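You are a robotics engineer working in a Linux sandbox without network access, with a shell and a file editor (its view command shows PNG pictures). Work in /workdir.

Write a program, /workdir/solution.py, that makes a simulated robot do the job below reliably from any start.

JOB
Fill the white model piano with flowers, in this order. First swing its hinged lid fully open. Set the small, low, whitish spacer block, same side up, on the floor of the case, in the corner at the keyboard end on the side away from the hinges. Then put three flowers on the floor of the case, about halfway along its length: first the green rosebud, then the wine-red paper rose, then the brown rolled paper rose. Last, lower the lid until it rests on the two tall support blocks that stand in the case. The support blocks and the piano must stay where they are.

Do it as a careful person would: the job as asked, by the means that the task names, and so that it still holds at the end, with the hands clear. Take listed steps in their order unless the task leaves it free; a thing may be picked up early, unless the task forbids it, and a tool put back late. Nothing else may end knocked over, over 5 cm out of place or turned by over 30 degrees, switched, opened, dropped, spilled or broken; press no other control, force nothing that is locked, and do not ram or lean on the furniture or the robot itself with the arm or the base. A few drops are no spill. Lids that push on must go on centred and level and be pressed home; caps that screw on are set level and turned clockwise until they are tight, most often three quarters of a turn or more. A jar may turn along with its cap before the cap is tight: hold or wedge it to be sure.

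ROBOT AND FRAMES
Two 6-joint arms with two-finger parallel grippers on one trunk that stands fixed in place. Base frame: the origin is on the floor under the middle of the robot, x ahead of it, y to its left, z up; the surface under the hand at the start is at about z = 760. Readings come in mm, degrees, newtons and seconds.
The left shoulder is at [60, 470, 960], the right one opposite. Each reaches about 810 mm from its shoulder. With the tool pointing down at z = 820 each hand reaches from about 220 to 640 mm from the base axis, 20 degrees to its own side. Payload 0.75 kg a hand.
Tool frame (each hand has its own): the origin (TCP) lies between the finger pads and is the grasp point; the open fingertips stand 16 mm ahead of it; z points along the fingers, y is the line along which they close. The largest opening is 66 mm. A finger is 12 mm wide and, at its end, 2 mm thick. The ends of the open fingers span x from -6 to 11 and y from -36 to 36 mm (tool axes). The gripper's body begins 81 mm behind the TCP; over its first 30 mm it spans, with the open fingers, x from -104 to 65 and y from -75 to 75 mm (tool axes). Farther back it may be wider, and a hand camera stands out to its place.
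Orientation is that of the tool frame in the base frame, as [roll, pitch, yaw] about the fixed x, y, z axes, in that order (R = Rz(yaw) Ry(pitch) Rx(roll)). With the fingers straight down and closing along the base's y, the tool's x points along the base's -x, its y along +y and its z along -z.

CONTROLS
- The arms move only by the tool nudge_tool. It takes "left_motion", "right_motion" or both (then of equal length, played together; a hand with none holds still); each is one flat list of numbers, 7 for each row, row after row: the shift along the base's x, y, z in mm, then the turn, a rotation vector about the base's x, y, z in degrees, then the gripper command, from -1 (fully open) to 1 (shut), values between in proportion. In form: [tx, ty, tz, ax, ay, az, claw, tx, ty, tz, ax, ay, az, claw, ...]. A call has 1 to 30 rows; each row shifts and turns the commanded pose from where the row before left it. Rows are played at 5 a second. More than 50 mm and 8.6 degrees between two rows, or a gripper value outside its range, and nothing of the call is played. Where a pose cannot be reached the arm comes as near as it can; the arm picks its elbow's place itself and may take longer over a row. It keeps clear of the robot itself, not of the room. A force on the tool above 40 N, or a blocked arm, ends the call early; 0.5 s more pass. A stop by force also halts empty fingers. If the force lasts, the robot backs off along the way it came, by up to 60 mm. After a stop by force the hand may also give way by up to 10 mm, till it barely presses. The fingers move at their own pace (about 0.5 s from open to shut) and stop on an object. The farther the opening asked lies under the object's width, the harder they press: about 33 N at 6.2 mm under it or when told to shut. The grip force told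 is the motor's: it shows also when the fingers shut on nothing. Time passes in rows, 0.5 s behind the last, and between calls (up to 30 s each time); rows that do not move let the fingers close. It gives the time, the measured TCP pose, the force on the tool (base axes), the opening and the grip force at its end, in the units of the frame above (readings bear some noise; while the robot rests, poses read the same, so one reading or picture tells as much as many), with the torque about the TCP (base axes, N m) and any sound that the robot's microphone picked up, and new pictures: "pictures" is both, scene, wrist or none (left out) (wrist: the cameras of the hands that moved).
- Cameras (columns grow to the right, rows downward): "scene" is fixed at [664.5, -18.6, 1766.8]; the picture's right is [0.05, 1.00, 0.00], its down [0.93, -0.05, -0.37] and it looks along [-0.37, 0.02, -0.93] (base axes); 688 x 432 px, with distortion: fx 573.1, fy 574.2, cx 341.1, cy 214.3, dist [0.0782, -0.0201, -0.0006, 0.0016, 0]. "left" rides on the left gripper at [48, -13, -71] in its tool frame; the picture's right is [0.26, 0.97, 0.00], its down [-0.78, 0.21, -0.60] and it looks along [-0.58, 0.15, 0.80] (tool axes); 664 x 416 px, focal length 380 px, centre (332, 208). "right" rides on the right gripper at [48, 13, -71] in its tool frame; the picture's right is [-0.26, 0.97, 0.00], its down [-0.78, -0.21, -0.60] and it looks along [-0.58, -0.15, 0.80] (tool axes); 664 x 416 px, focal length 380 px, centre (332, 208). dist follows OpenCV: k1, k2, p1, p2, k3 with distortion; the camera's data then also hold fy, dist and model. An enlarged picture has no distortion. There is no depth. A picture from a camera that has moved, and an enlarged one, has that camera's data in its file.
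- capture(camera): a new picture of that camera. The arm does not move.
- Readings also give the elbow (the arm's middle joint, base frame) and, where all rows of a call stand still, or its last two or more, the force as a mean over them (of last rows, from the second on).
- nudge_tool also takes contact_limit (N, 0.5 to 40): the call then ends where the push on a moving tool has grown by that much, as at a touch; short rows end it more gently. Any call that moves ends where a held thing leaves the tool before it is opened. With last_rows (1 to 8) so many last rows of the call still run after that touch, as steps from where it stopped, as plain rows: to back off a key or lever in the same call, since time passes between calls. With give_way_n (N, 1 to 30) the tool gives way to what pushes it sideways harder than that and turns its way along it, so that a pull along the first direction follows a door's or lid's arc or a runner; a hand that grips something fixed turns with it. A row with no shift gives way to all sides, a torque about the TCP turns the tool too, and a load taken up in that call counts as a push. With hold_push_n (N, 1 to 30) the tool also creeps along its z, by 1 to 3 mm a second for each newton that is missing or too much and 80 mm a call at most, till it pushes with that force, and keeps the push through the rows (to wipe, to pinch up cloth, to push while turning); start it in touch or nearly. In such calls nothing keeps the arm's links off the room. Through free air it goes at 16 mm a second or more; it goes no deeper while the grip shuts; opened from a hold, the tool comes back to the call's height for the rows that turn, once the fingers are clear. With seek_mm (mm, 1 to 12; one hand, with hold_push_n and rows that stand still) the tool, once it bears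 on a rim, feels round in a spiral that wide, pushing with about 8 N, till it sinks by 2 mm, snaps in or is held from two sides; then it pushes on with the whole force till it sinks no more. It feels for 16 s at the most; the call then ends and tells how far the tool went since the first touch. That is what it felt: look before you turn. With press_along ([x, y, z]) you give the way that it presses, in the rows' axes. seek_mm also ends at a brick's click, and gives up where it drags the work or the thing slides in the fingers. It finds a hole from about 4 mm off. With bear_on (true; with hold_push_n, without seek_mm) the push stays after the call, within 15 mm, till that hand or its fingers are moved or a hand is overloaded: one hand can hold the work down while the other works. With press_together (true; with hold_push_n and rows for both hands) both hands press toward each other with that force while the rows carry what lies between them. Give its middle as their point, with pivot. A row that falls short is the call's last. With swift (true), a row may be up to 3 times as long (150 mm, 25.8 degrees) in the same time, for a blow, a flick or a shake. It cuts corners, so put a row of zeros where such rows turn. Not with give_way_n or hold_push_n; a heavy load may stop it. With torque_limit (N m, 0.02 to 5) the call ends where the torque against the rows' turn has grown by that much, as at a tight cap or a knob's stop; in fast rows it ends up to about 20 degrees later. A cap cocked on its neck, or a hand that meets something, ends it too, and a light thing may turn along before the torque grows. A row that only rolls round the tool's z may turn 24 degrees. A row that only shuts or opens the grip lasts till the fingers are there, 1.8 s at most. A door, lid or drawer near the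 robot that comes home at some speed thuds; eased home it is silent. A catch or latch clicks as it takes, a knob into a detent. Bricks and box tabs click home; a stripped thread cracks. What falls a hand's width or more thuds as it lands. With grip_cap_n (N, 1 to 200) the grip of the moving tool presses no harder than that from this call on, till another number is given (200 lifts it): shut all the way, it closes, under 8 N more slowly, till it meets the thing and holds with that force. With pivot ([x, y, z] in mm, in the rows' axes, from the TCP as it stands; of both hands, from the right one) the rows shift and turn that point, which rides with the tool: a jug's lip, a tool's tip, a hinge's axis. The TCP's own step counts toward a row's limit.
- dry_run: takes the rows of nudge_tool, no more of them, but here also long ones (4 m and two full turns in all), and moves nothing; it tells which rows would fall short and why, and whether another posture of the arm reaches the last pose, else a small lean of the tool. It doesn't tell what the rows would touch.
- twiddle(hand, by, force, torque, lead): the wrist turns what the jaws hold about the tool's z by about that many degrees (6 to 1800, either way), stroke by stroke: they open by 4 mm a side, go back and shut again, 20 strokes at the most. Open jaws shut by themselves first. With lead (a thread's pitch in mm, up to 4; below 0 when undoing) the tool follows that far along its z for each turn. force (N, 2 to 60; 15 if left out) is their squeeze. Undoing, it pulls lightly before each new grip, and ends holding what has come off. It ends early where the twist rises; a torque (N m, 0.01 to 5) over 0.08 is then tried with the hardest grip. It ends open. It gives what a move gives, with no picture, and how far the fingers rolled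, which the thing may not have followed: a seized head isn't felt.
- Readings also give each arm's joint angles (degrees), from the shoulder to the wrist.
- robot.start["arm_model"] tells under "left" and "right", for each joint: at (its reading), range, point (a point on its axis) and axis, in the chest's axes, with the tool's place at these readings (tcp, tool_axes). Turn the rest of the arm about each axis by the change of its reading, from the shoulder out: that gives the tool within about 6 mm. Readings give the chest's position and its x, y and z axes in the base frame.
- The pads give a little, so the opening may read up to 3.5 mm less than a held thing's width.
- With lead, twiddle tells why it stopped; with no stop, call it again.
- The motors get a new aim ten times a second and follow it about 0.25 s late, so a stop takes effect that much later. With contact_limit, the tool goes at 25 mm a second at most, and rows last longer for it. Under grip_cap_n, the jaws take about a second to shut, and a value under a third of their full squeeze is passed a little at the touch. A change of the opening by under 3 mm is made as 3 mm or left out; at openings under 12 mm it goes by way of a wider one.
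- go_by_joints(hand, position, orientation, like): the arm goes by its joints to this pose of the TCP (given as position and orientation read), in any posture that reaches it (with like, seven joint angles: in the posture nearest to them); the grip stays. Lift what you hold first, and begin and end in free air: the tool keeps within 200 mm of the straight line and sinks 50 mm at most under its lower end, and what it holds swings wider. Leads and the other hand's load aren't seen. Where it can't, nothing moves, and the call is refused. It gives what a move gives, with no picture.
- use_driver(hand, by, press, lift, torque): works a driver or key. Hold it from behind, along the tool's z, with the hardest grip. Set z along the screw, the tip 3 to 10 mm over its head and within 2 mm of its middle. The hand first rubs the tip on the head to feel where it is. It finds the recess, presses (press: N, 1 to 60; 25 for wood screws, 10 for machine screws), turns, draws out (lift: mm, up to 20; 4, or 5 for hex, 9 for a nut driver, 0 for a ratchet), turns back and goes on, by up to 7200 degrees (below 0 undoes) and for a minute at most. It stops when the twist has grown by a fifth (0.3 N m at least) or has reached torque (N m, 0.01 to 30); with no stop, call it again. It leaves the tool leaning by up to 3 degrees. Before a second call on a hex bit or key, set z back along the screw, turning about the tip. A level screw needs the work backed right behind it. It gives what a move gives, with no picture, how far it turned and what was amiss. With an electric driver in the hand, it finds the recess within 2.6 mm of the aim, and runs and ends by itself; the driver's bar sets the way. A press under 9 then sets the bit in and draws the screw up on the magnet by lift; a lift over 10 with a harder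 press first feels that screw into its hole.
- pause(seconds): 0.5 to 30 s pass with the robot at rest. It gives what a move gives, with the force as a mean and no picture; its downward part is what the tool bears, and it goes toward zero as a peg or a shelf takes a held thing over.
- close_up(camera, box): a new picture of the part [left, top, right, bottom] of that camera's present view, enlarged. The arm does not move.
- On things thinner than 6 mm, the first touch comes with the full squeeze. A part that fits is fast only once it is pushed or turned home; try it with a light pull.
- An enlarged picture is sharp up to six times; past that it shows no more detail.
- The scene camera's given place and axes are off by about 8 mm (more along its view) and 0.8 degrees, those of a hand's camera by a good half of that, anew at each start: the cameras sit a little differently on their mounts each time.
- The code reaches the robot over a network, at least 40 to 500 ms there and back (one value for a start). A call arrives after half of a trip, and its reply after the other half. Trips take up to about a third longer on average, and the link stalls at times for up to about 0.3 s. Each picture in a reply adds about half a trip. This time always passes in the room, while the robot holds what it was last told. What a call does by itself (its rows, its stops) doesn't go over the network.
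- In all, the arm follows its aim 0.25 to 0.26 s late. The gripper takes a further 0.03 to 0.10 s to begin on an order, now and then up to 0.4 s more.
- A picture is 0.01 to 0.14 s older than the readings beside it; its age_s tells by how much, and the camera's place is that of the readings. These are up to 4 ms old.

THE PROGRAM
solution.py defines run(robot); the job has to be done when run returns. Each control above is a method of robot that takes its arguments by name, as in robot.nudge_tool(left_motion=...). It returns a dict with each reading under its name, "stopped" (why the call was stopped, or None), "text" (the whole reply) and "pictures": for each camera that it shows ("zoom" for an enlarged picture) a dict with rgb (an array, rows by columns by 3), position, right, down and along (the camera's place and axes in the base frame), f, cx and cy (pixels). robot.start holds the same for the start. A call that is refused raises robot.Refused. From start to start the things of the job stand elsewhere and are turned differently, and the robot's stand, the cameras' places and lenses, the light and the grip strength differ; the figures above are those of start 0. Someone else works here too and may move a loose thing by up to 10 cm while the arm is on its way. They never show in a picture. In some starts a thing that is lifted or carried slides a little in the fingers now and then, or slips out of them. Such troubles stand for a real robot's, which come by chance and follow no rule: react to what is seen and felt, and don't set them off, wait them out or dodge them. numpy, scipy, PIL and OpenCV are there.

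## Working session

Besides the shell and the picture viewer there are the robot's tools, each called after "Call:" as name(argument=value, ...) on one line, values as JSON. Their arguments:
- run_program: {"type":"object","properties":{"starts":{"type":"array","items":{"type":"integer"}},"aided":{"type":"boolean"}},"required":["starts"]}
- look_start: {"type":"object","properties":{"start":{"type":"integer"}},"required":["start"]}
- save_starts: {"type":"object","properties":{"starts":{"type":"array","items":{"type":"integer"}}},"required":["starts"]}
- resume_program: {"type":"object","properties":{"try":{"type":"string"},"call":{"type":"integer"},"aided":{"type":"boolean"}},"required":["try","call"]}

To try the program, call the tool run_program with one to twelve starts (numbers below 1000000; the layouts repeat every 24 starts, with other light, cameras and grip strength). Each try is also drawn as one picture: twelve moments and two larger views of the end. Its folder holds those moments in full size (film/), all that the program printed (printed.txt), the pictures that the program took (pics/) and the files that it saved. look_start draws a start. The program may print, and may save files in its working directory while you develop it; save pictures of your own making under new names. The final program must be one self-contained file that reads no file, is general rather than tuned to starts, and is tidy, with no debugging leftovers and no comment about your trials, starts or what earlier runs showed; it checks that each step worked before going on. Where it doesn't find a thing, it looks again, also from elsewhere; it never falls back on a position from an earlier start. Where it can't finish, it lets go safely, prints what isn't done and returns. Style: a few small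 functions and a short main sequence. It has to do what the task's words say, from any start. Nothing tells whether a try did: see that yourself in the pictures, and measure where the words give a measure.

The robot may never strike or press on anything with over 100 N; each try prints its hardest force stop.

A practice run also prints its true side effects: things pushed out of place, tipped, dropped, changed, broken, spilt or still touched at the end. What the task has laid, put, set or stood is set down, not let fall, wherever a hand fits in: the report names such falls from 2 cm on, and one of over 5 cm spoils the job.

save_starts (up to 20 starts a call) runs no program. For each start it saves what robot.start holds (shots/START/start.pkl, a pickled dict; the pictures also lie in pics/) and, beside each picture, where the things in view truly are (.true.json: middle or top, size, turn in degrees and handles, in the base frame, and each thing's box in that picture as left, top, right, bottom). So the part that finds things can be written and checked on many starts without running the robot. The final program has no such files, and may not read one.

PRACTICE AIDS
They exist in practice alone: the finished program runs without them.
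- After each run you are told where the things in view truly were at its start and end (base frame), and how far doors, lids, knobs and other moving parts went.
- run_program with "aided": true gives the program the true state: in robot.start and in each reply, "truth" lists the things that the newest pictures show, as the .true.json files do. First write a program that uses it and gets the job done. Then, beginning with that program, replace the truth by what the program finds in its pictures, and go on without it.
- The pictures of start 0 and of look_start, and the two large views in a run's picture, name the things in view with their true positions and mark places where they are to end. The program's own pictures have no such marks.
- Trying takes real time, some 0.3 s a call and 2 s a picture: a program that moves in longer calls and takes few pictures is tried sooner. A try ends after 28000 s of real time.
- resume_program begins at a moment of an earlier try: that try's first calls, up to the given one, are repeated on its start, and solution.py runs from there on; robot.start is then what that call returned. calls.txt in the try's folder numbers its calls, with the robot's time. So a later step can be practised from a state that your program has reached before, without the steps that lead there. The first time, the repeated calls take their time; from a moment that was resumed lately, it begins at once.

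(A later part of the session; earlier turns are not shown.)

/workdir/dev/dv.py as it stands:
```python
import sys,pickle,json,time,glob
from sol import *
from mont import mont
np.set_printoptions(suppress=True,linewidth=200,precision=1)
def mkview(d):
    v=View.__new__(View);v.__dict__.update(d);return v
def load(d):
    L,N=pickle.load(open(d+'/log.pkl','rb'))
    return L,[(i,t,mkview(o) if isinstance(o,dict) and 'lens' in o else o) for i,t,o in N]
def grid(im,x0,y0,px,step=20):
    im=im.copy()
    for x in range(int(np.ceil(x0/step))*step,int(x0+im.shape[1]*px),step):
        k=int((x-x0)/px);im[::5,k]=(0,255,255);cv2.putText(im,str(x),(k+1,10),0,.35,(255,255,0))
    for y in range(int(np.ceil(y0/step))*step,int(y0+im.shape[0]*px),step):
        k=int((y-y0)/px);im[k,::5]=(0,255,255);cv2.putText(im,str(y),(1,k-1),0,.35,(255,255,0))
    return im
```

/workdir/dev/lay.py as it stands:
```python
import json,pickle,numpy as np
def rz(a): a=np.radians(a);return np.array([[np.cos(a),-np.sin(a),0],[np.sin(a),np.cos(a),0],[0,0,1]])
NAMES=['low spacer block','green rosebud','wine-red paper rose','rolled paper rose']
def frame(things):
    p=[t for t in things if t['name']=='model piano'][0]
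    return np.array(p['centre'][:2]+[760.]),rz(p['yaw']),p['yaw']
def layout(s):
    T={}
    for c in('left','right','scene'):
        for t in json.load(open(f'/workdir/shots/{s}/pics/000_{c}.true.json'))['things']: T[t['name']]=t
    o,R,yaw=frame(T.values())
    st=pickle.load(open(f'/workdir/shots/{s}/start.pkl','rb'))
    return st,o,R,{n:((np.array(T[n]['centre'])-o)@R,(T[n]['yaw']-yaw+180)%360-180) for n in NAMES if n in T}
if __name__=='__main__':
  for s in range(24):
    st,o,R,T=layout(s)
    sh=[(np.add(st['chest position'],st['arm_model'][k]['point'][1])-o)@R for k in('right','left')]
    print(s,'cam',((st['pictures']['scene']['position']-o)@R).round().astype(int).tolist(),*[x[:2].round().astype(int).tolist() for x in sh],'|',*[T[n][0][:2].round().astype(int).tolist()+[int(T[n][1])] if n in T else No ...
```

```bash
cd /workdir; cat src/30_arm.py src/40_plan.py
```

```text
# ---------------------------------------------------------------- arms

def forward(q):
    """The hand's pose, seen from the shoulder, at these joint angles."""
    forearm = about_z(q[0]) @ about_y(q[1] + q[2])
    wrist = UPPER_ARM * about_z(q[0]) @ about_y(q[1] + KINK)[:, 2] + FOREARM * forearm[:, 2]
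    axes = forearm @ about_z(q[3]) @ about_y(q[4]) @ about_z(q[5])
    return wrist + axes @ TIP_FROM_WRIST, axes


def inverse(place, axes):
    """The joint angles for a pose seen from the shoulder; a straight arm if it is too far."""
    wrist = place - axes @ TIP_FROM_WRIST
    bend = np.arccos(np.clip((wrist @ wrist - UPPER_ARM ** 2 - FOREARM ** 2)
                             / (2 * UPPER_ARM * FOREARM), -1, 1))
    waist = np.arctan2(wrist[1], wrist[0])
    upper = (np.arctan2(np.hypot(*wrist[:2]), wrist[2])
             - np.arctan2(FOREARM * np.sin(bend), UPPER_ARM + FOREARM * np.cos(bend)))
    rest = (about_z(waist) @ about_y(upper + bend)).T @ axes
    return np.array([waist, upper - KINK, bend + KINK, np.arctan2(rest[1, 2], rest[0, 2]),
                     np.arccos(np.clip(rest[2, 2], -1, 1)), np.arctan2(rest[2, 1], -rest[2, 0])])


def sag(q):
    """How far the arm's weight pulls its joints past their command."""
    forearm = FOREARM * np.sin(q[1] + q[2])
    reach = UPPER_ARM * np.sin(q[1] + KINK) + forearm
    return np.radians([0, 2.7 * reach, 1.5 * forearm, 0, 0, 0]) / 1000


def swing(start, end):
    """A path on which all joints turn evenly."""
    poses = [forward(q) for q in np.linspace(start, end, 9)]
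    rows = max(max(np.linalg.norm(b[0] - a[0]) / 35, np.linalg.norm(turn_vector(b[1] @ a[1].T)) / 0.125)
               for a, b in zip(poses, poses[1:]))
    return list(np.linspace(start, end, int(8 * rows) + 2)[1:])


def claw(opening):
    return 1 - 2 * min(opening, WIDEST) / WIDEST


def fingertip_pixels(views):
    """The inner corners of the open fingertips: the fingers alone are dark in every view."""
    grey = np.max([cv2.cvtColor(view.rgb, cv2.COLOR_RGB2GRAY) for view in views], axis=0)
    grey = cv2.resize(blur(grey, 0.7), None, fx=4, fy=4, interpolation=cv2.INTER_CUBIC)
    dark = (grey < 0.55 * np.median(grey[:len(grey) // 3])).astype(np.uint8)
    outlines = cv2.findContours(dark, cv2.RETR_EXTERNAL, cv2.CHAIN_APPROX_NONE)[0]
    fingers = sorted((o[:, 0] for o in sorted(outlines, key=cv2.contourArea)[-2:]),
                     key=lambda o: o[:, 0].mean())
    corners = [o[np.argmax(o @ (inward, -1))] for o, inward in zip(fingers, (0.8, -0.8))]
    return (np.array(corners) + 0.5) / 4 - 0.5


class Arm:
    """One arm, with a model of how its true pose differs from its readings."""

    # Spread of: joint offsets, the shoulder's shift and turn, the camera's shift and turn.
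    DOUBT = np.r_[[0.05] * 6, [12] * 3, [0.008] * 3, [1.0] * 3, [0.008] * 3]

    def __init__(self, robot, side):
        self.robot, self.side = robot, side
        self.shoulder_in_base = np.add(robot.start["chest position"],
                                       robot.start["arm_model"][side]["point"][1])
        self.shoulder, self.axes, self.scene = self.shoulder_in_base, np.eye(3), None
        self.errors, self.sightings = np.zeros(len(self.DOUBT)), []
        self.read(robot.start)
        self.first_joints = self.aim = self.joints
        self.opening, self.load, self.grasps, self.calibrated = WIDEST, None, [], False
        camera, (place, axes) = View(robot.start["pictures"][side]), self.pose()
        self.mount, self.mount_axes = (camera.place - place) @ axes, camera.axes @ axes
        self.rest = inverse(np.array([300, -0.06 * self.shoulder[1], 140]), hand_axes(180))

    def read(self, reply):
        axes = Rotation.from_euler("xyz", reply[self.side + "_orientation"], degrees=True).as_matrix()
        tip = reply[self.side + "_position"] + axes @ TIP_FROM_TCP
        self.joints = inverse(tip - self.shoulder_in_base, axes)
        self.width = reply[self.side + "_width"]

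    def enter(self, scene):
        """From now on, work in the piano's frame."""
        self.shoulder = scene.base_place + scene.base_axes @ self.shoulder_in_base
        self.axes, self.scene = scene.base_axes, scene

    def pose(self, joints=None, errors=None):
        e = self.errors if errors is None else errors
        place, axes = forward((self.joints if joints is None else joints) + e[:6])
        base = self.axes @ turn(e[9:12])
        return self.shoulder + e[6:9] + base @ place, base @ axes

    def solve(self, place, axes, spare=0.0):
        """The joint readings that give this pose, or None if it is out of reach."""
        e = self.errors
        base = self.axes @ turn(e[9:12])
        joints = inverse((place - self.shoulder - e[6:9]) @ base, base.T @ axes) - e[:6]
        return joints if ((JOINT_LOW + spare < joints) & (joints < JOINT_HIGH - spare)).all() else None

    def reaches(self, *poses):
        return all(self.solve(*pose, spare=0.04 if self.load else 0.07) is not None for pose in poses)

    def clearance(self, points, joints, opening):
        """The least distance from the hand and forearm to the points or the table,
        or to the stand as the robot reckons it from its readings."""
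        (place, axes), (read_place, read_axes) = self.pose(joints), forward(joints)
        x, y, back = np.vstack([(points - place) @ axes, (STAND - self.shoulder_in_base - read_place) @ read_axes]).T
        y, back = np.abs(y), -back
        gaps = [np.max([opening / 2 - y, (y - opening / 2 - 2 - np.minimum(0.45 * back, 25)) * 0.91, -back,
                        (x - 5 - 0.3 * back) * 0.95, (-x - 5 - 0.38 * back) * 0.93, back - 90], 0).min()]
        for x0, x1, half, near, far in HAND_BOXES:
            gaps.append(np.max([x0 - x, x - x1, y - half, near - back, back - far], 0).min())
            gaps.append(place[2] + min(x0 * axes[2, 0], x1 * axes[2, 0])
                        - half * abs(axes[2, 1]) - near * axes[2, 2])
        forearm = self.axes @ about_z(joints[0]) @ about_y(joints[1] + joints[2])[:, 2]
        offsets = points - place + axes @ TIP_FROM_WRIST
        offsets -= np.clip(offsets @ forearm, -FOREARM, 0)[:, None] * forearm
        return min(*gaps, np.linalg.norm(offsets, axis=1).min() - 45)

    def camera(self, joints, errors):
        place, axes = self.pose(joints, errors)
        return (place + axes @ (self.mount + errors[12:15]),
                self.mount_axes @ (axes @ turn(errors[15:18])).T)

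    def first_view(self):
        return View(self.robot.start["pictures"][self.side],
                    *self.camera(self.first_joints, self.errors))

    def learn(self, view, joints):
        """Find the view's true pose on the table's map and refit the arm's errors."""
        if not self.scene.table.register(view, (0,) if self.sightings else (0, -4, 4, -8, 8)):
            return False
        self.sightings.append((joints, view.place, view.axes))
        self.refit()
        return True

    def refit(self):
        def misfit(errors):
            parts = [errors / self.DOUBT]
            for age, (q, true_place, true_axes) in enumerate(self.sightings[:-25:-1]):
                place, axes = self.camera(q, errors)
                skew = axes.T @ true_axes
                twist = (skew - skew.T)[(2, 0, 1), (1, 2, 0)] / 2
                parts.append(np.r_[place - true_place, 300 * twist] * (2.5 if age == 0 else 1.2))
            return np.concatenate(parts)

        self.errors = least_squares(misfit, self.errors, x_scale=self.DOUBT, loss="soft_l1",
                                    f_scale=3, max_nfev=15).x

    def look(self):
        """A picture from the hand's camera, with its true pose."""
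        picture = self.grip(self.opening, pictures="wrist")["pictures"][self.side]
        view = View(picture, *self.camera(self.joints, self.errors))
        self.learn(view, self.joints)
        return view

    def find_mount(self, views):
        """Measure where the camera sits from where it shows the open fingertips."""
        rays = at_height(fingertip_pixels(views), 1) @ np.linalg.inv(views[0].lens).T @ self.mount_axes
        across = [np.eye(3) - np.outer(ray, ray) / (ray @ ray) for ray in rays]
        corners = [(5, -self.width / 2, 0), (5, self.width / 2, 0)]
        mount, misfit = np.linalg.lstsq(np.vstack(across), np.concatenate(
            [a @ corner for a, corner in zip(across, corners)]), rcond=None)[:2]
        if misfit.sum() > 2 or np.linalg.norm(mount - self.mount) > 25:
            return False
        self.mount = mount
        self.refit()
        return True

    def send(self, rows, **options):
        reply = self.robot.nudge_tool(**{self.side + "_motion": np.ravel(rows).tolist()}, **options)
        self.read(reply)
        if reply["stopped"]:
            self.aim = self.joints + sag(self.joints) - sag(self.rest)
        return reply

    def grip(self, *openings, **options):
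        """Work the fingers through these openings, the arm at rest."""
        self.opening = openings[-1]
        return self.send([[0] * 6 + [claw(opening)] for opening in openings], **options)

    def pinch(self, width):
        """Tap a frail thing with ever narrower fingers, till they just hold it."""
        for opening in np.arange(width, width - 12, -0.6):
            replies = self.grip(opening + 4, opening + 4, opening, grip_cap_n=200), self.grip(opening)
            force = max(reply[self.side + "_grasp_force"] for reply in replies)
            if force > 0.35 and abs(self.width - opening) < 0.8:
                return

    def holds(self):
        """Whether the load is between the fingers. A mere touch tells nothing: then it looks."""
        kind = self.load.kind
        if not 0.5 * kind.size[1] < self.width < kind.size[0] + 4:
            return False
        return bool(kind.squeeze) or red_at(self.look(), drawn_back(self.pose(), 8)[0])

    def check_load(self):
        if not self.holds():
            raise Trouble(f"the {self.load.kind.name} is not in the {self.side} hand")

    def let_go(self):
        self.grip(*[self.width + self.load.kind.parting] * 2)
        self.load = None

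    def follow(self, path):
        """Go through these joint readings. The command runs ahead of each moving joint
        by its friction, and comes back at the end so that the arm does not creep on."""
        path = np.array([self.joints, *path])
        ways = list(accumulate(np.diff(path, axis=0) / 0.002, lambda a, b: np.clip(a + b, -1, 1), initial=0))
        aims = list(path[1:] + JOINT_SLACK * ways[1:])
        poses = [forward(q - sag(q)) for q in [self.aim, *aims, *aims[-1:] * 3, path[-1]]]
        rows = []
        for (p0, axes0), (p1, axes1) in zip(poses, poses[1:]):
            row = np.r_[p1 - p0 - (axes1 - axes0) @ TIP_FROM_TCP,
                        np.degrees(turn_vector(axes1 @ axes0.T))]
            parts = int(max(np.linalg.norm(row[:3]) / 49, np.linalg.norm(row[3:]) / 8.5)) + 1
            rows += [np.r_[row / parts, claw(self.opening)]] * parts
        for first in range(0, len(rows), 30):
            stopped = self.send(rows[first:first + 30])["stopped"]
            if stopped:
                raise Trouble(f"the {self.side} arm was stopped: {stopped}")
        short = (path[-1] - self.joints) * (1 - 0.4 * np.abs(ways[-1]))
        self.aim = self.joints + np.clip(short, -JOINT_SLACK - 0.005, JOINT_SLACK + 0.005)

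    def slide(self, *poses, step=10.0):
        """Go in straight lines through these poses."""
        path = []
        for (p0, axes0), (p1, axes1) in zip((self.pose(), *poses), poses):
            spin = turn_vector(axes1 @ axes0.T)
            for t in np.linspace(0, 1, int(np.linalg.norm(p1 - p0) / step) + 2)[1:]:
                path.append(self.solve(p0 + t * (p1 - p0), turn(t * spin) @ axes0))
        if any(joints is None for joints in path):
            raise Trouble(f"the {self.side} arm cannot reach its goal")
        self.follow(path)

    def settle(self, pose, within):
        """Correct the hand's pose: roughly with the whole arm, which moves in jerks, then with the wrist alone."""
        for _ in range(6):
            place, axes = self.pose()
            x, y, depth = (pose[0] - place) @ axes
            if abs(depth) > 2 * within + 0.5 or np.hypot(x, y) > 7:
                self.slide(pose)
            elif np.hypot(x, y) > within:
                swivelled = axes @ turn(np.array([-y, x, 0]) / TIP_FROM_WRIST[2])
                self.slide((place + (swivelled - axes) @ TIP_FROM_WRIST, swivelled))
        if np.linalg.norm(self.pose()[0] - pose[0]) > 12:
            raise Trouble(f"the {self.side} hand does not get to its goal")


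# ---------------------------------------------------------------- planning

# A way to hold a thing at a foot: the hand's yaw, lean and opening, its pose and the room round it.
Hold = namedtuple("Hold", "foot yaw lean opening pose room")


def best(options):
    """Of (merit, option) pairs, the option with the most merit; None if there is none."""
    return max(options, key=lambda pair: pair[0], default=(0, None))[1]


def raised(pose, height):
    return pose[0] + height * UP, pose[1]


def drawn_back(pose, distance):
    return pose[0] - distance * pose[1][:, 2], pose[1]


def holding(kind, foot, yaw, lean):
    """The hand's pose when it holds a thing that stands at this foot."""
    axes, middle = hand_axes(yaw, lean), kind.size[2] / 2
    tips = kind.tips + 3 * abs(np.sin(np.radians(lean)))
    return foot + middle * UP + axes[:, 2] * (middle - tips) / -axes[2, 2], axes


def breadth(kind, twist):
    """How wide a thing is between fingers that are turned by twist from across its length."""
    return kind.size[1] + (kind.size[0] - kind.size[1]) * np.sin(np.radians(twist)) ** 2


def room_beside(points, foot):
    around = points[(points[:, 2] > foot[2]) & (points[:, 2] < foot[2] + RIM)]
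    return np.linalg.norm((around - foot)[:, :2], axis=1).min()


def goal_feet(kind):
    steps = sorted(4 * square_grid(1).reshape(-1, 2), key=np.linalg.norm)
    return list(at_height(np.add(kind.goal, steps), FLOOR))


def best_grasp(arm, points, thing, lean, straddle):
    """The best way to take a thing with this lean, the fingers wider than it by straddle; or None."""
    options = []
    for twist in range(0, 360, 90 if thing.kind is SPACER else 15):
        pose = holding(thing.kind, thing.foot, thing.yaw + twist, lean)
        if arm.reaches(pose, drawn_back(pose, HOVER), raised(pose, 20)):
            joints = arm.solve(*pose)
            opening = breadth(thing.kind, twist) + straddle
            sides = thing.foot + np.outer((-35, 35), pose[1][:, 1])
            bare = thing.foot[2] > 0 or arm.scene.top.holds(sides).all()
            room = min(arm.clearance(points, joints, opening), 2 * AMPLE if bare else AMPLE / 2)
            if thing.kind is RED:
                room /= 1 + (2 * np.sin(np.radians(twist))) ** 4
            options.append((room - 0.5 * opening * (room > 3) + 40 * (room > 3) - 0.5 * abs(joints[5]),
                            Hold(thing.foot, thing.yaw + twist, lean, opening, pose, room)))
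    return best(options)


def best_release(arm, points, kind, feet, lean, opening):
    """The roomiest way to set a thing down at one of these feet, the first if it can; or None."""
    merit, choice = -np.inf, None
    for foot in feet:
        beside = min(room_beside(points, foot) - kind.size[0] / 2 + 2, AMPLE)
        detour = 0.15 * np.linalg.norm(foot - feet[0])
        square = kind is SPACER and foot[2] == FLOOR
        for yaw in (0, 5, -5) if square else sorted(range(-180, 180, 15), key=abs):
            pose = holding(kind, foot, yaw, lean)
            if beside - detour > merit and arm.reaches(pose, raised(pose, HOVER)):
                room = min(beside, arm.clearance(points, arm.solve(*pose), opening))
                if room - detour > merit:
                    merit, choice = room - detour, Hold(foot, yaw, lean, opening, pose, room)
    return choice


def plan_grasp(arm, points, thing, feet, room=-2):
    """The grasp from which the arm can best set the thing down upright at one of the feet; or None."""
    for straddle, least in ((20, 3), (10, -1)):
        options = []
        for lean in range(-35, 50, 5):
            grasp = best_grasp(arm, points, thing, lean, straddle)
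            if grasp and grasp.room > least:
                release = best_release(arm, points, thing.kind, feet[:5], lean, grasp.opening - straddle + 7)
                if release and release.room > room:
                    merit = np.log(grasp.room + 2) + 1.5 * np.log(release.room + 3) - (lean / 45) ** 2
                    tried = sum(kind is thing.kind and abs(earlier - lean) <= 10 for kind, earlier in arm.grasps)
                    options.append((merit - 0.3 * tried, grasp))
        if options:
            return best(options)
    return None


def plan_route(arm, points, goal):
    """A path to the goal's joint angles on which the hand stays clear, and a load low."""
    def room(joints):
        offsets = arm.pose(joints)[0] - points
        load = np.maximum(np.hypot(*offsets.T[:2]) - 20, offsets[:, 2] - 7).min() if arm.load else np.inf
        return min(arm.clearance(points, joints, max(arm.opening, arm.width)), load)

    def clear(joints, margin):
        place = arm.pose(joints)[0]
        needed = min(margin, *(gap - 3 + 0.1 * np.linalg.norm(place - end) for end, gap in ends))
        return room(joints) > needed and place[2] > min(30, *(end[2] - 5 for end, _ in ends))

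    def detours(joints):
        place, axes = arm.pose(joints)
        homeward = at_height(unit(arm.shoulder - place), 0)
        stops = [arm.solve(at_height(place, z) + back * homeward, axes) for z in (65, 115, 165, 215, 290)
                 for back in (0, z / 2) if z > place[2] - 25 and not (arm.load and (back or z > 165))]
        return [joints] + [stop for stop in stops if stop is not None]

    def length(stops):
        return (np.abs(np.diff(stops, axis=0)) * (6, 6, 4, 2, 2, 1)).sum()

    ends = [(arm.pose(joints)[0], room(joints)) for joints in (arm.joints, goal)]
    routes = sorted(((arm.joints, a, b, goal) for a in detours(arm.joints) for b in detours(goal)), key=length)
    careful = [(22, ()), (12, ()), (6, ()), (6, (arm.rest,)), (2, ())]
    for margin, extra in [(6, ()), (2, ()), (-4, ())] if arm.load else careful:
        for route in routes:
            stops = (*route[:2], *extra, *route[2:])
            path = [q for a, b in zip(stops, stops[1:]) if a is not b for q in swing(a, b)]
            if all(clear(q, margin) for q in path):
                return path
    raise Trouble(f"the {arm.side} arm has no clear way")


def stop_at(arm, points, place, joints):
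    """A free pose at this place that keeps the load upright, near these joint angles; or None."""
    options = []
    for yaw in range(0, 360, 15):
        pose = place, hand_axes(yaw, arm.load.lean)
        if arm.reaches(pose):
            room = arm.clearance(points, arm.solve(*pose), 0)
            if room > AMPLE:
                options.append((min(room, 30) / 10 - np.linalg.norm(arm.solve(*pose) - joints), pose))
    return best(options)


def way_round(arm, points, end):
    """Stops that keep a load low over the table, and off the piano for as long as can be."""
    start, first, last = arm.pose()[0], arm.joints, arm.solve(*end)
    if start[2] > FLOOR:
        return []
    entry = np.array([122, 0 if end[0][0] < 20 else end[0][1], end[0][2]]) if end[0][2] > FLOOR else end[0]
    begin, finish, *bearings = (np.arctan2(place[0], -place[1]) for place in (start, entry, *LANE))
    stops = [stop_at(arm, points, place, first + (last - first) * (bearing - begin) / (finish - begin))
             for place, bearing in zip(LANE, bearings) if begin + 0.15 < bearing < finish - 0.15]
    if entry[2] > FLOOR:
        stops.append(stop_at(arm, points, entry, last))
    return [stop for stop in stops if stop]


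def round_lid(angle, gap=0.0):
    """The pose in which the open fingers have the lid's edge between them, over the
    keyboard and near the free corner; the lower one lies by gap under the lid."""
    axes = lid_axes(angle) @ Rotation.from_euler("XY", (75, 220), degrees=True).as_matrix()
    edge = HINGE + lid_axes(angle) @ (LID_WIDTH - 25, LID[0, 1], 0)
    return edge + axes @ (0, LID_JAWS / 2 - gap, 19), axes
```

```bash
cd /workdir; cat src/10_base.py src/20_room.py src/25_sight.py
```

```text
"""Fill the model piano with flowers.

All places are in the piano's frame, in mm: the origin lies on the table under
the piano's middle, x points away from the hinges, y from the keyboard to the
tail and z up. The scene camera finds that frame from the lid's outline and maps
the table's grain. Each hand finds its true pose from that grain and learns from
it how its readings err. A hand's pose is that of the point between its fingertips.
"""
from collections import namedtuple
from functools import partial
from itertools import accumulate, islice, product

import cv2
import numpy as np
from scipy.ndimage import map_coordinates
from scipy.optimize import differential_evolution, least_squares
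from scipy.spatial.transform import Rotation

# The piano's shape. The lid's outline is given as (distance from the hinge, y).
HINGE = np.array([-78.3, 0.0, 97.0])
FLOOR, RIM = 75.0, 97.0
LID_SHUT, LID_OPEN, LID_WIDTH = 12.0, 96.0, 152.6
LID = np.array([
    (0, -88.3), (152.6, -88.3), (152.6, -48), (151.5, -42), (148, -35.5), (142, -30),
    (133, -24), (124, -17), (118, -10), (115, -4), (114, 3), (114, 60), (113, 72),
    (110, 84), (105, 95), (98, 104), (90, 111), (80, 115), (68, 117.5), (53, 118.3),
    (40, 117), (28, 113.5), (17, 107), (8, 98), (2.5, 88), (0.3, 78)])
HINGE_TABS = [(-15, -55), (-15, -43), (-15, 37), (-15, 49)]
CASE, WALL = LID + HINGE[:2], 3.3
KEYBOARD = np.array([(-77, -117), (75, -117), (75, -88), (-77, -88)])
SUPPORTS, SUPPORT = [(2.3, -58.7), (2.3, 62.2)], (28.0, 23.5, 36.0)

# The robot's build.
TABLE_IN_BASE = 760.0
UPPER_ARM, FOREARM, KINK = 305.85, 300.0, np.radians(11.23)
TIP_FROM_TCP = np.array([3.3, 0.0, 16.0])
TIP_FROM_WRIST = TIP_FROM_TCP + [0, 0, 199.7]
WIDEST = 66.0
# The hand's body: from and to along its x, half width, from and to behind the fingertips.
HAND_BOXES = [(-33, 33, 75, 87, 115), (-107, 0, 25, 95, 140), (0, 62, 35, 80, 120), (-35, 35, 35, 87, 260)]
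# Points on the front of the robot's stand, in the base frame.
STAND = np.mgrid[194:195, -400:400:12, 835:896:20].reshape(3, -1).T
JOINT_LOW = np.radians([-110, -40, 36, -110, 14, -168])
JOINT_HIGH = np.radians([110, 66, 150, 110, 120, 168])
JOINT_SLACK = np.radians([0.1, 1.08, 0.35, 0.06, 0.14, 0.08])

# Handling: the distance from which a hand looks before it closes in, the room that is ample
# round it, how high a load passes over the case's floor, and the opening that swings the lid.
HOVER, AMPLE, RISE, LID_JAWS = 45.0, 9.0, 34.0, 31.0
# The way on which loads pass round the keyboard.
LANE = np.array([(-125, -145, 30), (-50, -148, 30), (35, -148, 30), (122, -140, 30)], float)

# The maps of the table: a fine one of its grain and a coarse one of its top.
CELL, MAP_CORNER, MAP_SIZE = 0.6, np.array([-450.0, -240.0]), (1280, 960)
TOP_CELL, TOP_CORNER, TOP_SIZE = 3.0, np.array([-480.0, -345.0]), (300, 240)
UP = np.array([0.0, 0.0, 1.0])


class Trouble(Exception):
    """A step did not work."""


# ---------------------------------------------------------------- geometry

def unit(vector):
    return vector / np.linalg.norm(vector)


def turn(vector):
    return cv2.Rodrigues(np.asarray(vector, float))[0]


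def turn_vector(matrix):
    return Rotation.from_matrix(matrix).as_rotvec()


def about_y(angle):
    return turn([0, angle, 0])


def about_z(angle):
    return turn([0, 0, angle])


def hand_axes(yaw, lean=0.0, bank=0.0):
    """Fingers down, the camera on the side of yaw; lean tips the fingers away
    from the camera's side and bank tips them along their closing line (degrees)."""
    upright = Rotation.from_euler("ZYX", [yaw, lean, bank], degrees=True)
    return upright.as_matrix() @ np.diag([1.0, -1.0, -1.0])


def lid_axes(angle):
    """Columns: outward along the lid, along the hinge, out of the lid's top."""
    return about_y(-np.radians(angle))


def along_outline(polygon, step):
    """Points along an anticlockwise polygon, and their outward normals."""
    points, normals = [], []
    for a, b in zip(polygon, np.roll(polygon, -1, 0)):
        length = np.linalg.norm(b - a)
        count = max(1, round(length / step))
        points += [a + (b - a) * (i + 0.5) / count for i in range(count)]
        normals += [np.array([b[1] - a[1], a[0] - b[0]]) / length] * count
    return np.array(points), np.array(normals)


def at_height(points, z):
    points = np.asarray(points, float)[..., :2]
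    return np.concatenate([points, np.full_like(points[..., :1], z)], -1)


def lid_edge(angle, step):
    points, normals = along_outline(LID, step)
    axes = lid_axes(angle)
    return HINGE + at_height(points, 3) @ axes.T, at_height(normals, 0) @ axes.T


# ---------------------------------------------------------------- pictures

class View:
    """A picture with its camera's place and axes (rows: right, down, along)."""

    def __init__(self, picture, place=None, axes=None):
        self.lens = np.array([[picture["f"], 0, picture["cx"] - 0.5],
                              [0, picture.get("fy", picture["f"]), picture["cy"] - 0.5],
                              [0, 0, 1]])
        self.rgb = np.ascontiguousarray(picture["rgb"], np.uint8)
        if picture.get("dist") is not None:
            self.rgb = cv2.undistort(self.rgb, self.lens, np.array(picture["dist"], float))
        self.size = np.array(self.rgb.shape[1::-1])
        told = np.array([picture["right"], picture["down"], picture["along"]])
        self.place = np.array(picture["position"] if place is None else place, float)
        self.axes = Rotation.from_matrix(told).as_matrix() if axes is None else axes

    def project(self, points):
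        q = (np.asarray(points, float) - self.place) @ (self.lens @ self.axes).T
        return q[..., :2] / np.maximum(q[..., 2:], 1e-3)

    def shows(self, points):
        pixels = self.project(points)
        return ((pixels > 1) & (pixels < self.size - 2)).all(-1)

    def locate(self, pixels, z):
        """Where the rays through these pixels reach the height z."""
        rays = at_height(pixels, 1) @ np.linalg.inv(self.lens).T @ self.axes
        return self.place + rays * (z - self.place[2]) / rays[..., 2:]

    def colours(self, points):
        """The picture's colours at a two-dimensional array of points."""
        pixels = np.clip(self.project(points), -9, 9999).astype(np.float32)
        return cv2.remap(self.rgb, pixels, None, cv2.INTER_CUBIC, borderMode=cv2.BORDER_REPLICATE)

    def from_above(self, corner, size, z, cell=CELL):
        """The picture laid onto the level z (columns x, rows y), and where it is valid."""
        grid = at_height(corner + cell * np.indices(size).T, z)
        return self.colours(grid), self.shows(grid)


def blur(image, sigma):
    return cv2.GaussianBlur(image, (0, 0), sigma)


def lightness(rgb):
    return np.log(cv2.cvtColor(rgb, cv2.COLOR_RGB2GRAY).astype(np.float32) + 8)


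def grain(rgb):
    """The fine pattern of a surface, freed of light and shade."""
    light = lightness(rgb)
    fine = blur(light, 1.2) - blur(light, 4)
    return fine / np.sqrt(blur(fine * fine, 5) + 1e-5)


# ---------------------------------------------------------------- piano and table

def search_piano(view):
    """The piano's rough place and turn in the base frame, from the lid's outline."""
    corner, size, cell = np.array([100.0, -600.0]), (400, 480), 2.5
    level = TABLE_IN_BASE + RIM + 16
    rgb, valid = view.from_above(corner, size, level, cell)
    slope = np.dstack(np.gradient(blur(lightness(rgb), 1.5))[::-1])
    slope *= valid[..., None] / (np.linalg.norm(slope, axis=2, keepdims=True) + 0.03)
    points, normals = lid_edge(LID_SHUT, 4)
    slant = view.axes[2, :2] / view.axes[2, 2]
    best = (-np.inf,)
    for yaw in np.radians(np.arange(0, 360, 3)):
        p, n = points @ about_z(yaw).T, normals @ about_z(yaw).T
        spots = p[:, :2] - (p[:, 2:] + TABLE_IN_BASE - level) * slant
        columns, rows = (np.round(spots / cell).astype(int) + 64).T
        pattern = np.zeros((129, 129, 2), np.float32)
        pattern[rows, columns] = -n[:, :2]
        _, score, _, spot = cv2.minMaxLoc(cv2.matchTemplate(slope, pattern, cv2.TM_CCORR))
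        if score > best[0]:
            best = score, at_height(corner + cell * (np.array(spot) + 64), TABLE_IN_BASE), yaw
    return best[1], about_z(best[2])


def align_to_lid(view):
    """Shift and turn the view's camera till the shut lid's outline fits its picture.
    Returns the share of the outline that lies on an edge."""
    (points, normals), steps = lid_edge(LID_SHUT, 2), np.arange(-100, 101) / 4
    middle, rows = points.mean(0), np.arange(len(points))
    effects = np.c_[normals[:, :2], (normals * (points - middle)).sum(1), np.cross(points, normals)[:, 2]]
    for spread in np.outer((1, 0.15), (7, 7, 0.04, 0.05)):
        grey = view.colours(points[:, None] + normals[:, None] * steps[:, None]).mean(2)
        fall = -np.gradient(cv2.GaussianBlur(grey, (13, 1), 2), axis=1) / np.median(grey[:, :80])
        edges = np.tanh(np.sqrt(fall.clip(0) / 0.03))

        def under(x):
            return map_coordinates(edges, [rows, 100 - 4 * effects @ x], order=1)

        x = differential_evolution(lambda x: -under(x).mean(), np.c_[-spread, spread],
                                   strategy="rand1bin", popsize=25, tol=1e-3, seed=0, polish=False).x
        view.place = about_z(x[3]) @ (view.place + x[2] * (view.place - middle)) + at_height(x, 0)
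        view.axes = view.axes @ about_z(x[3]).T
    return (under(x) > 0.35).mean()


def camera_from(points, pixels, view):
    """The camera place and axes, near the view's, that show the points at these pixels."""
    _, spin, shift = cv2.solvePnP(points, pixels, view.lens, None,
                                  turn_vector(view.axes).reshape(3, 1),
                                  (-view.axes @ view.place).reshape(3, 1), True)
    return (-turn(spin).T @ shift).ravel(), turn(spin)


def summit(before, top, after):
    return 0.5 * (before - after) / min(before - 2 * top + after, -1e-6)


class TableMap:
    """The table's grain as the scene camera sees it."""

    def __init__(self, views):
        self.grain = np.zeros(MAP_SIZE[::-1], np.float32)
        for view in views:
            rgb, valid = view.from_above(MAP_CORNER, MAP_SIZE, 0)
            self.grain[valid] = grain(rgb)[valid]

    def matches(self, view, reach, step, least, half=16):
        """Points of the table and the view's pixels that show them."""
        rgb, valid = view.from_above(MAP_CORNER, MAP_SIZE, 0)
        seen, rim, pairs = grain(rgb), half + reach, []
        valid = cv2.erode((valid & (self.grain != 0)).astype(np.uint8), np.ones((2 * half,) * 2))
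        below = (view.place[:2] - MAP_CORNER) / CELL
        for y in range(rim, MAP_SIZE[1] - rim, step):
            for x in range(rim, MAP_SIZE[0] - rim, step):
                if not valid[y, x] or CELL * np.hypot(*(below - (x, y))) > 2 * view.place[2]:
                    continue
                fit = cv2.matchTemplate(self.grain[y - rim:y + rim, x - rim:x + rim],
                                        seen[y - half:y + half, x - half:x + half],
                                        cv2.TM_CCOEFF_NORMED)
                _, top, _, (i, j) = cv2.minMaxLoc(fit)
                if top > least and 0 < min(i, j) and max(i, j) < 2 * reach:
                    pairs.append([(x + i - reach + summit(*fit[j, i - 1:i + 2]),
                                   y + j - reach + summit(*fit[j - 1:j + 2, i])), (x, y)])
        pairs = at_height(MAP_CORNER + CELL * np.reshape(pairs, (-1, 2, 2)), 0)
        return pairs[:, 0], view.project(pairs[:, 1])

    def register(self, view, twists=(0,)):
        """Give the view its true camera pose. Returns the matches, or None if it can't."""
        place, axes = view.place, view.axes
        step = int(np.clip(place[2] / 8, 12, 30))
        for twist in twists:
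            view.place, view.axes = place, axes @ about_z(np.radians(twist))
            for reach, least, slack in ((70, 0.4, 1.5), (8, 0.55, 0.6), (3, 0.65, 0.4)):
                points, pixels = self.matches(view, reach, step, least)
                if len(points) < 12:
                    break
                _, agree = cv2.findHomography(view.locate(pixels, 0)[:, :2], points[:, :2],
                                              cv2.RANSAC, slack)
                if agree is None or agree.sum() < (10 if reach > 3 else 20):
                    break
                points, pixels = points[agree.ravel() > 0], pixels[agree.ravel() > 0]
                view.place, view.axes = camera_from(points, pixels, view)
                if np.linalg.norm(view.place - place) > 80:
                    break
            else:
                return points, pixels
        view.place, view.axes = place, axes
        return None


class TableTop:
    """Where the table's top is and where it is bare, by its colour in the scene camera's view."""

    def __init__(self, view):
        grid = at_height(TOP_CORNER + TOP_CELL * np.indices(TOP_SIZE).T, 0)
        tint, shown = tints(view.colours(grid), 0.8), in_sight(view, grid, LID_SHUT)
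        tint -= np.median(tint[shown & (np.linalg.norm(grid, axis=2) < 160)], axis=0)
        other = (np.abs(tint[..., :2].sum(2)) > 0.17) | (np.abs(tint[..., 2]) > 0.8)
        bare = cv2.medianBlur((~(shown & other)).astype(np.uint8), 3)
        self.rooms = TOP_CELL * cv2.distanceTransform(bare, cv2.DIST_L2, 5)
        self.mask = cv2.morphologyEx(bare, cv2.MORPH_CLOSE,
                                     cv2.getStructuringElement(cv2.MORPH_ELLIPSE, (25, 25))) > 0

    @staticmethod
    def cells(points):
        cells = np.clip(np.round((points[..., :2] - TOP_CORNER) / TOP_CELL), 0, np.subtract(TOP_SIZE, 1))
        return cells[..., 1].astype(int), cells[..., 0].astype(int)

    def holds(self, points):
        return self.mask[self.cells(points)]

    def bare_round(self, points):
        return self.rooms[self.cells(points)]


class Scene:
    """The fixed camera, placed in the piano's frame."""

    def __init__(self, robot):
        self.robot = robot
        for _ in range(3):
            self.whole = View(robot.capture(camera="scene")["pictures"]["scene"])
            told_place, told_axes = self.whole.place, self.whole.axes
            origin, axes = search_piano(self.whole)
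            self.whole.place, self.whole.axes = (told_place - origin) @ axes, told_axes @ axes
            self.lid_view = self.look_at((-10, 10, RIM + 16))
            if self.align() > 0.55:
                break
        else:
            raise Trouble("the piano was not found")
        self.base_axes = self.whole.axes.T @ told_axes
        self.base_place = self.whole.place - self.base_axes @ told_place
        self.base_place[2] = -TABLE_IN_BASE
        self.tiles = list(self.survey())
        self.table, self.top = TableMap(self.tiles), TableTop(self.whole)

    def align(self):
        share = align_to_lid(self.lid_view)
        self.whole.place, self.whole.axes = self.lid_view.place, self.lid_view.axes
        return share

    def look_at(self, point, cell=CELL):
        """A close-up round the point, with pixels of about this size."""
        whole = self.whole
        depth = (point - whole.place) @ whole.axes[2]
        size = np.round(whole.size / np.clip(depth / whole.lens[0, 0] / cell, 1, 6))
        corner = np.clip(np.round(whole.project(point) - size / 2), 0, whole.size - size)
        reply = self.robot.close_up(camera="scene", box=[int(v) for v in (*corner, *(corner + size))])
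        return View(reply["pictures"]["zoom"], whole.place, whole.axes)

    def survey(self):
        """Close-ups of the table all round the piano."""
        for x in (170, 0, -170, -320):
            for y in (-70, 110):
                yield self.look_at((x, y, 0))

    def level(self, hand_views):
        """Take out the camera's tilt: only a level map agrees with the hands' pictures."""
        place = self.whole.place
        found = [(view, self.table.register(view, (0, -4, 4, -8, 8))) for view in hand_views]

        def misfit(tilt):
            errors = [0.1 * tilt]
            for view, (points, pixels) in (pair for pair in found if pair[1]):
                rays = (points - place) @ turn(np.radians([*tilt, 0])).T
                points = place - rays * place[2] / rays[:, 2:]
                view.place, view.axes = camera_from(points, pixels, view)
                errors.append((view.project(points) - pixels).ravel())
            return np.concatenate(errors)

        level = misfit(np.zeros(2))
        slopes = np.column_stack([misfit(step) - level for step in np.eye(2)])
        tilt = np.linalg.lstsq(slopes, -level, rcond=None)[0]
        righting = turn(np.radians([*tilt, 0]))
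        self.lid_view.place, self.lid_view.axes = righting @ place, self.whole.axes @ righting.T
        self.align()
        for tile in self.tiles:
            tile.place, tile.axes = self.whole.place, self.whole.axes
        self.table, self.top = TableMap(self.tiles), TableTop(self.whole)


# ---------------------------------------------------------------- things and room

# size: length, width and height. hue: redness and yellowness against the ground.
# tips: the fingertips' height in the grasp. squeeze: the grip's force, or None for what bears
# only a touch. parting: how much the fingers open to let go. goal: where it goes.
Kind = namedtuple("Kind", "name size hue tips squeeze parting goal")
SPACER = Kind("spacer block", (28, 23.5, 16), None, 5.3, 10, 7, (41, -55))
BUD = Kind("green rosebud", (26, 26, 26), (0.0, 0.28), 6, 3, 12, (-39, -22))
RED = Kind("wine-red paper rose", (39, 29, 28), (0.25, 0.06), 3.7, None, 9, (-31, 22))
ROLLED = Kind("rolled paper rose", (24, 24, 15), (0.08, 0.23), 5, 4, 9, (-8, -8))
KINDS = (SPACER, BUD, RED, ROLLED)

# Where a thing's middle may end: in the case's corner, or halfway along it.
CORNER, HALFWAY = ((31, -74), (58, -45)), ((-66, -35), (2, 41))

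# foot: the point under its middle. yaw: the direction of its length, in degrees.
Thing = namedtuple("Thing", "kind foot yaw")


def in_place(thing):
    """Whether the thing is where it belongs, and low enough there for the shut lid."""
    (x, y, z), (low, high) = thing.foot, CORNER if thing.kind is SPACER else HALFWAY
    headroom = RIM - FLOOR + (x - HINGE[0]) * np.tan(np.radians(LID_SHUT))
    return z == FLOOR and low[0] < x < high[0] and low[1] < y < high[1] and thing.kind.size[2] < headroom


def behind(foot):
    """Whether a place on the table lies on the hinges' side of the piano."""
    return foot[0] < -10 and foot[2] == 0


def prism(polygon, low, high, step=4.0):
    """Points on the sides of an upright prism."""
    ring = along_outline(np.array(polygon, float), step)[0]
    return np.vstack([at_height(ring, z) for z in np.arange(high, low, -12.0)])


def rectangle(middle, length, width, yaw=0.0):
    corners = np.array([(-1, -1), (1, -1), (1, 1), (-1, 1)]) * (length, width) / 2
    return middle[:2] + corners @ about_z(np.radians(yaw))[:2, :2].T


def inside(polygon, points):
    """Whether points lie within a polygon, seen from above."""
    x, y, crossings = points[..., 0], points[..., 1], 0
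    for (x0, y0), (x1, y1) in zip(polygon, np.roll(polygon, -1, 0)):
        if y0 != y1:
            crossings = crossings + (((y0 > y) != (y1 > y)) & (x < x0 + (y - y0) * (x1 - x0) / (y1 - y0)))
    return crossings % 2 == 1


def piano_points(lid_angle):
    """Points on the case, keyboard, support blocks and lid."""
    grid = np.mgrid[0:LID_WIDTH:8, -88:120:8].reshape(2, -1).T
    sheet = np.vstack([grid[inside(LID, grid)], along_outline(LID, 4)[0], HINGE_TABS])
    outer, normals = along_outline(CASE, 3)
    return np.vstack([
        prism(CASE, 30, RIM, 6), at_height(outer - WALL * normals, RIM),
        at_height(outer - WALL * normals, FLOOR + 10), prism(KEYBOARD, 30, FLOOR + 10, 6),
        *[prism(rectangle(np.array(middle), *SUPPORT[:2]), FLOOR, FLOOR + SUPPORT[2]) for middle in SUPPORTS],
        *[HINGE + at_height(sheet, face) @ lid_axes(lid_angle).T for face in (0, 6)]])


def thing_points(thing):
    length, width, height = thing.kind.size
    if thing.kind is SPACER:
        return prism(rectangle(thing.foot, length, width, thing.yaw), thing.foot[2], thing.foot[2] + height)
    angles = np.radians(np.arange(0, 360, 15))
    ring = np.c_[length * np.cos(angles), width * np.sin(angles)] / 2
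    shell = np.vstack([at_height(ring * size, height * level) for size, level in ((1, 0.3), (1, 0.7), (0.6, 1))])
    return thing.foot + shell @ about_z(np.radians(thing.yaw)).T


# ---------------------------------------------------------------- seeing things

def in_sight(view, points, lid_angle):
    """Whether the view shows these points, over the table or in the case, past the piano."""
    rays, shown = view.place - points, view.shows(points)

    def at_level(z):
        return points + rays * (z - points[..., 2:]) / rays[..., 2:]

    if points[..., 2].mean() >= FLOOR:
        shown &= inside(CASE, points) & inside(CASE, at_level(RIM))
        for middle in SUPPORTS:
            shown &= ~inside(rectangle(middle, *SUPPORT[:2]), at_level(FLOOR + SUPPORT[2]))
    else:
        for outline, z in ((CASE, RIM), (CASE, FLOOR), (CASE, 50), (KEYBOARD, FLOOR), (KEYBOARD, 50)):
            if view.place[2] > z + 5:
                shown &= ~inside(outline * 1.03, at_level(z))
    eye, spots = (view.place - HINGE) @ lid_axes(lid_angle), (points - HINGE) @ lid_axes(lid_angle)
    share = spots[..., 2:] / (spots[..., 2:] - eye[2])
    return shown & ~(inside(LID, spots + share * (eye - spots)) & (spots[..., 2] * eye[2] < 0))


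def tints(rgb, sigma=1.5):
    """Redness, yellowness and lightness."""
    red, green, blue = cv2.split(np.log(blur(rgb.astype(np.float32), sigma) + 8))
    return np.dstack([red - green, green - blue, green])


def square_grid(half):
    return np.mgrid[-half:half + 1, -half:half + 1].T


def flower_scores(tint, shown, hue):
    """How much each pixel has of the hue, and how like a round patch of it its surroundings are."""
    radii = np.linalg.norm(square_grid(22), axis=2)
    disc, ring = radii <= 12, (radii > 16) & (radii < 22)
    share = shown * np.clip(tint[..., :2] @ hue / (hue @ hue) * 3 - 0.6, 0, 1)
    mean = cv2.filter2D(tint * shown[..., None], -1, disc / disc.sum())
    off_hue = np.arctan2(mean[..., 1], mean[..., 0]) - np.arctan2(hue[1], hue[0])
    roundness = cv2.filter2D(share, -1, disc / disc.sum() - 1.5 * ring / ring.sum())
    return share, roundness * np.exp(-(off_hue / 0.27) ** 4)


def find_flower(view, kind, foot, reach, visible):
    """What is most like the flower within reach of foot: (likeness, Thing)."""
    middle = foot + UP * kind.size[2] / 2
    for span in (reach, 8):
        offsets = square_grid(span + 22)
        facing = Rotation.align_vectors([view.place - middle], [UP])[0].as_matrix()
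        grid = middle + offsets @ facing[:, :2].T
        level = view.locate(view.project(grid), middle[2])
        shown = visible(level)
        if shown.sum() < 600:
            return 0.0, None
        tint = tints(view.colours(grid))
        tint -= np.median(tint[shown & (tint[..., 2] > np.percentile(tint[shown, 2], 70) - 0.7)], axis=0)
        share, score = flower_scores(tint, shown, np.array(kind.hue))
        score *= np.abs(offsets).max(2) <= span
        body = (np.linalg.norm(offsets - offsets.reshape(-1, 2)[score.argmax()], axis=2) < 20) & (share > 0.5)
        if score.max() < 0.15 or body.sum() < 100:
            return 0.0, None
        moments = cv2.moments(cv2.convexHull(level[body][:, :2].astype(np.float32)))
        middle = np.array([moments["m10"] / moments["m00"], moments["m01"] / moments["m00"], middle[2]])
    yaw = np.degrees(np.arctan2(2 * moments["mu11"], moments["mu20"] - moments["mu02"])) / 2
    return score.max(), Thing(kind, at_height(middle, foot[2]), yaw)


def red_at(view, point):
    """Whether the view shows something red at this point."""
    redness = tints(view.rgb) @ (1, -0.7, 0)
    x, y = view.project(point).astype(int)
    return np.percentile(redness[y - 25:y + 25, x - 15:x + 15], 65) - np.median(redness[:120]) > 0.07


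def rectangle_scores(light, a, b):
    """How sharp the edges of a rectangle with these half sides are round each pixel, and how smooth it is within."""
    down, across = np.abs(np.gradient(blur(light, 0.8)))
    ends, sides = cv2.blur(across, (1, 2 * b - 5)), cv2.blur(down, (2 * a - 5, 1))
    edges = np.roll(ends, a, 1) * np.roll(ends, -a, 1) * np.roll(sides, b, 0) * np.roll(sides, -b, 0)
    return np.abs(edges) ** 0.25 / (10 * cv2.blur(across + down, (2 * a - 7, 2 * b - 7)) + 0.1)


def find_block(view, kind, foot, reach, visible):
    """What is most like the block's top within reach of foot: (likeness, Thing)."""
    (length, width, height), yaw = kind.size, 0
    for cell, span, twists in ((1.0, reach, np.r_[0:180:6]), (0.5, 3, np.r_[-6:7:1.5, 84:97:1.5])):
        shown, options = visible(foot + at_height(square_grid(span), height)), []
        if not shown.any():
            return 0.0, None
        offsets = at_height(cell * square_grid(round((1.42 * span + 18) / cell)), height)
        for angle in yaw + twists:
            grid = foot + offsets @ about_z(np.radians(angle)).T
            score = rectangle_scores(lightness(view.colours(grid)), round(length / 2 / cell), round(width / 2 / cell))
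            cells = np.clip(np.round(grid - foot).astype(int) + span + 1, 0, 2 * span + 2)
            score *= np.pad(shown, 1)[cells[..., 1], cells[..., 0]]
            options.append((score.max(), grid.reshape(-1, 3)[score.argmax()], angle))
        likeness, top, yaw = max(options, key=lambda option: option[0])
        foot = at_height(top, foot[2])
    return likeness, Thing(kind, foot, yaw)


def lid_angle_in(view):
    """The angle at which the lid's outline lies best on the edges in the view.
    The case's rim has the same outline, but with the lid up the support blocks show."""
    slopes = np.dstack(np.gradient(blur(lightness(view.rgb), 1.2))[::-1])
    outline, normals = along_outline(LID, 2)
    free, quarter = outline[:, 0] > 40, np.array([[0, 1], [-1, 0]])
    outline, onward = outline[free], (outline + normals @ quarter)[free]

    def fit(angle, face):
        points, nexts = (HINGE + at_height(p, face) @ lid_axes(angle).T for p in (outline, onward))
        shown = view.shows(points)
        pixels = view.project(points[shown])
        across = (view.project(nexts[shown]) - pixels) @ quarter
        columns, rows = np.round(pixels).astype(int).T
        return np.sqrt(np.abs((slopes[rows, columns] * across).sum(1)) / np.linalg.norm(across, axis=1)).sum()

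    support = SPACER._replace(size=SUPPORT)
    up = any(find_block(view, support, at_height(middle, FLOOR), 15, view.shows)[0] > 0.38 for middle in SUPPORTS)
    return max(np.arange(55, LID_OPEN + 1.6, 0.25) if up else np.arange(LID_SHUT - 1, 65, 0.25),
               key=lambda angle: fit(angle, 0) + fit(angle, 3))
```

```bash
cd /workdir/dev; cat show.sh g1.py trace.py; ls ../runs/048_start100; cat ../runs/048_start100/printed.txt | head -40
```

```text
# show.sh RUNDIRGLOB [from] [to] [all]
cd /workdir; for d in runs/$1; do echo "== $d"; awk -v a=${2:-0} -v b=${3:-9999} '{n=substr($1,2)+0} n>=a&&n<=b' $d/out.txt | { [ -n "$4" ] && cat || grep -v '  move\|  look'; } | grep -v "TEXT \['stop" | sed 's/(right hand)//; s/; the commanded pose is now the measured one//; s/TRUE/T/; s/ (.s)$//; s/  */ /g' | awk '/plan_grasp/{sub(/plan_grasp.*->/,"plan ->")}1' | cut -c1-170; done | grep -v "out of reach" | head -${N:-70}
"""per call: width, grip force, true place of a thing: g1.py RUN idx from to"""
from dv import *
from lay import NAMES,rz
d=glob.glob('../runs/'+sys.argv[1])[0];L,N=load(d);n=NAMES[int(sys.argv[2])]
p=[t for t in L[0][2]['truth'] if t['name']=='model piano'][0]
M={}
for l in open(d+'/out.txt'):
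    if '  move' in l:
        a=[np.array(x.split(']')[0].split(),float) for x in l.split('[')[2:4]];M[int(l[1:l.index(']')])]=a[0]+a[1]
for i in range(int(sys.argv[3]),int(sys.argv[4])+1):
    c,k,r=L[i];s='left' if 'left_motion' in k else 'right'
    t=[t for t in r.get('truth') or [] if t['name']==n]
    print(i,c[:5],len(k.get(s+'_motion',[]))//7,r.get('time'),'w',r.get(s+'_width'),'f',r.get(s+'_grasp_force'),M.get(i,''),*(['T',(np.array(t[0]['centre'])-[*p['centre'][:2],760])@rz(p['yaw']),t[0]['yaw']+135,t[0]['tilt']] if t else []),(r.get('stopped') or '')[:18])

# ---- dev trace
print=lambda *a:(_b.print(*a),say('PRINT',*a))
_N={SPACER:'low spacer block',BUD:'green rosebud',RED:'wine-red paper rose',ROLLED:'rolled paper rose'}
def _true(kind):
    for l in _LOG[::-1]:
        for t in l[2].get('truth') or []:
            if t['name']==_N[kind]:
                p=[t for t in _LOG[0][2]['truth'] if t['name']=='model piano'][0]
                return f"TRUE {(np.array(t['centre'])-[*p['centre'][:2],760])@about_z(np.radians(p['yaw']))} tilt {t['tilt']}"
    return ''
def _show(o):
    if isinstance(o,Kind): return o.name[:6]
    if isinstance(o,Thing): return f'{o.foot} {o.yaw:.0f} {_true(o.kind)}'
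    if isinstance(o,Hold): return f'{o.foot} yaw {o.yaw:.0f} lean {o.lean} open {o.opening:.0f} room {o.room:.1f}'
    if isinstance(o,Arm): return o.side
    if isinstance(o,(float,np.floating)): return f'{o:.2f}'
    if isinstance(o,(bool,np.bool_,int)) or o is None: return str(o)
    if type(o) is tuple: return ' '.join(map(_show,o))
    return ''
def _trace(f,when=lambda:True):
    def g(*a,**k):
        t=_time.process_time();r=f(*a,**k)
        if when(): say(f.__name__,_show(a),'->',_show(r),f'({_time.process_time()-t:.0f}s)')
        return r
    return g
import sys as _sys
_from=lambda *n:(lambda:_sys._getframe(2).f_code.co_name in n)
for _n in('find','look_by_hand','free_hand','survey','bring_near'): setattr(Job,_n,_trace(getattr(Job,_n)))
Job.match=_trace(Job.match,_from('close_in'));Arm.find_mount=_trace(Arm.find_mount)
plan_grasp=_trace(plan_grasp,_from('close_in'));best_release=_trace(best_release,_from('set_down'));lid_angle_in=_trace(lid_angle_in)
calls.txt
film
film.png
log.pkl
out.txt
pics
printed.txt
solution.py
Trouble: the wine-red paper rose is not in the right hand
Trouble: the wine-red paper rose is not in the right hand
Trouble: the wine-red paper rose is not where it was
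Trouble: the wine-red paper rose is not in the right hand
Trouble: the wine-red paper rose is not in the right hand
```

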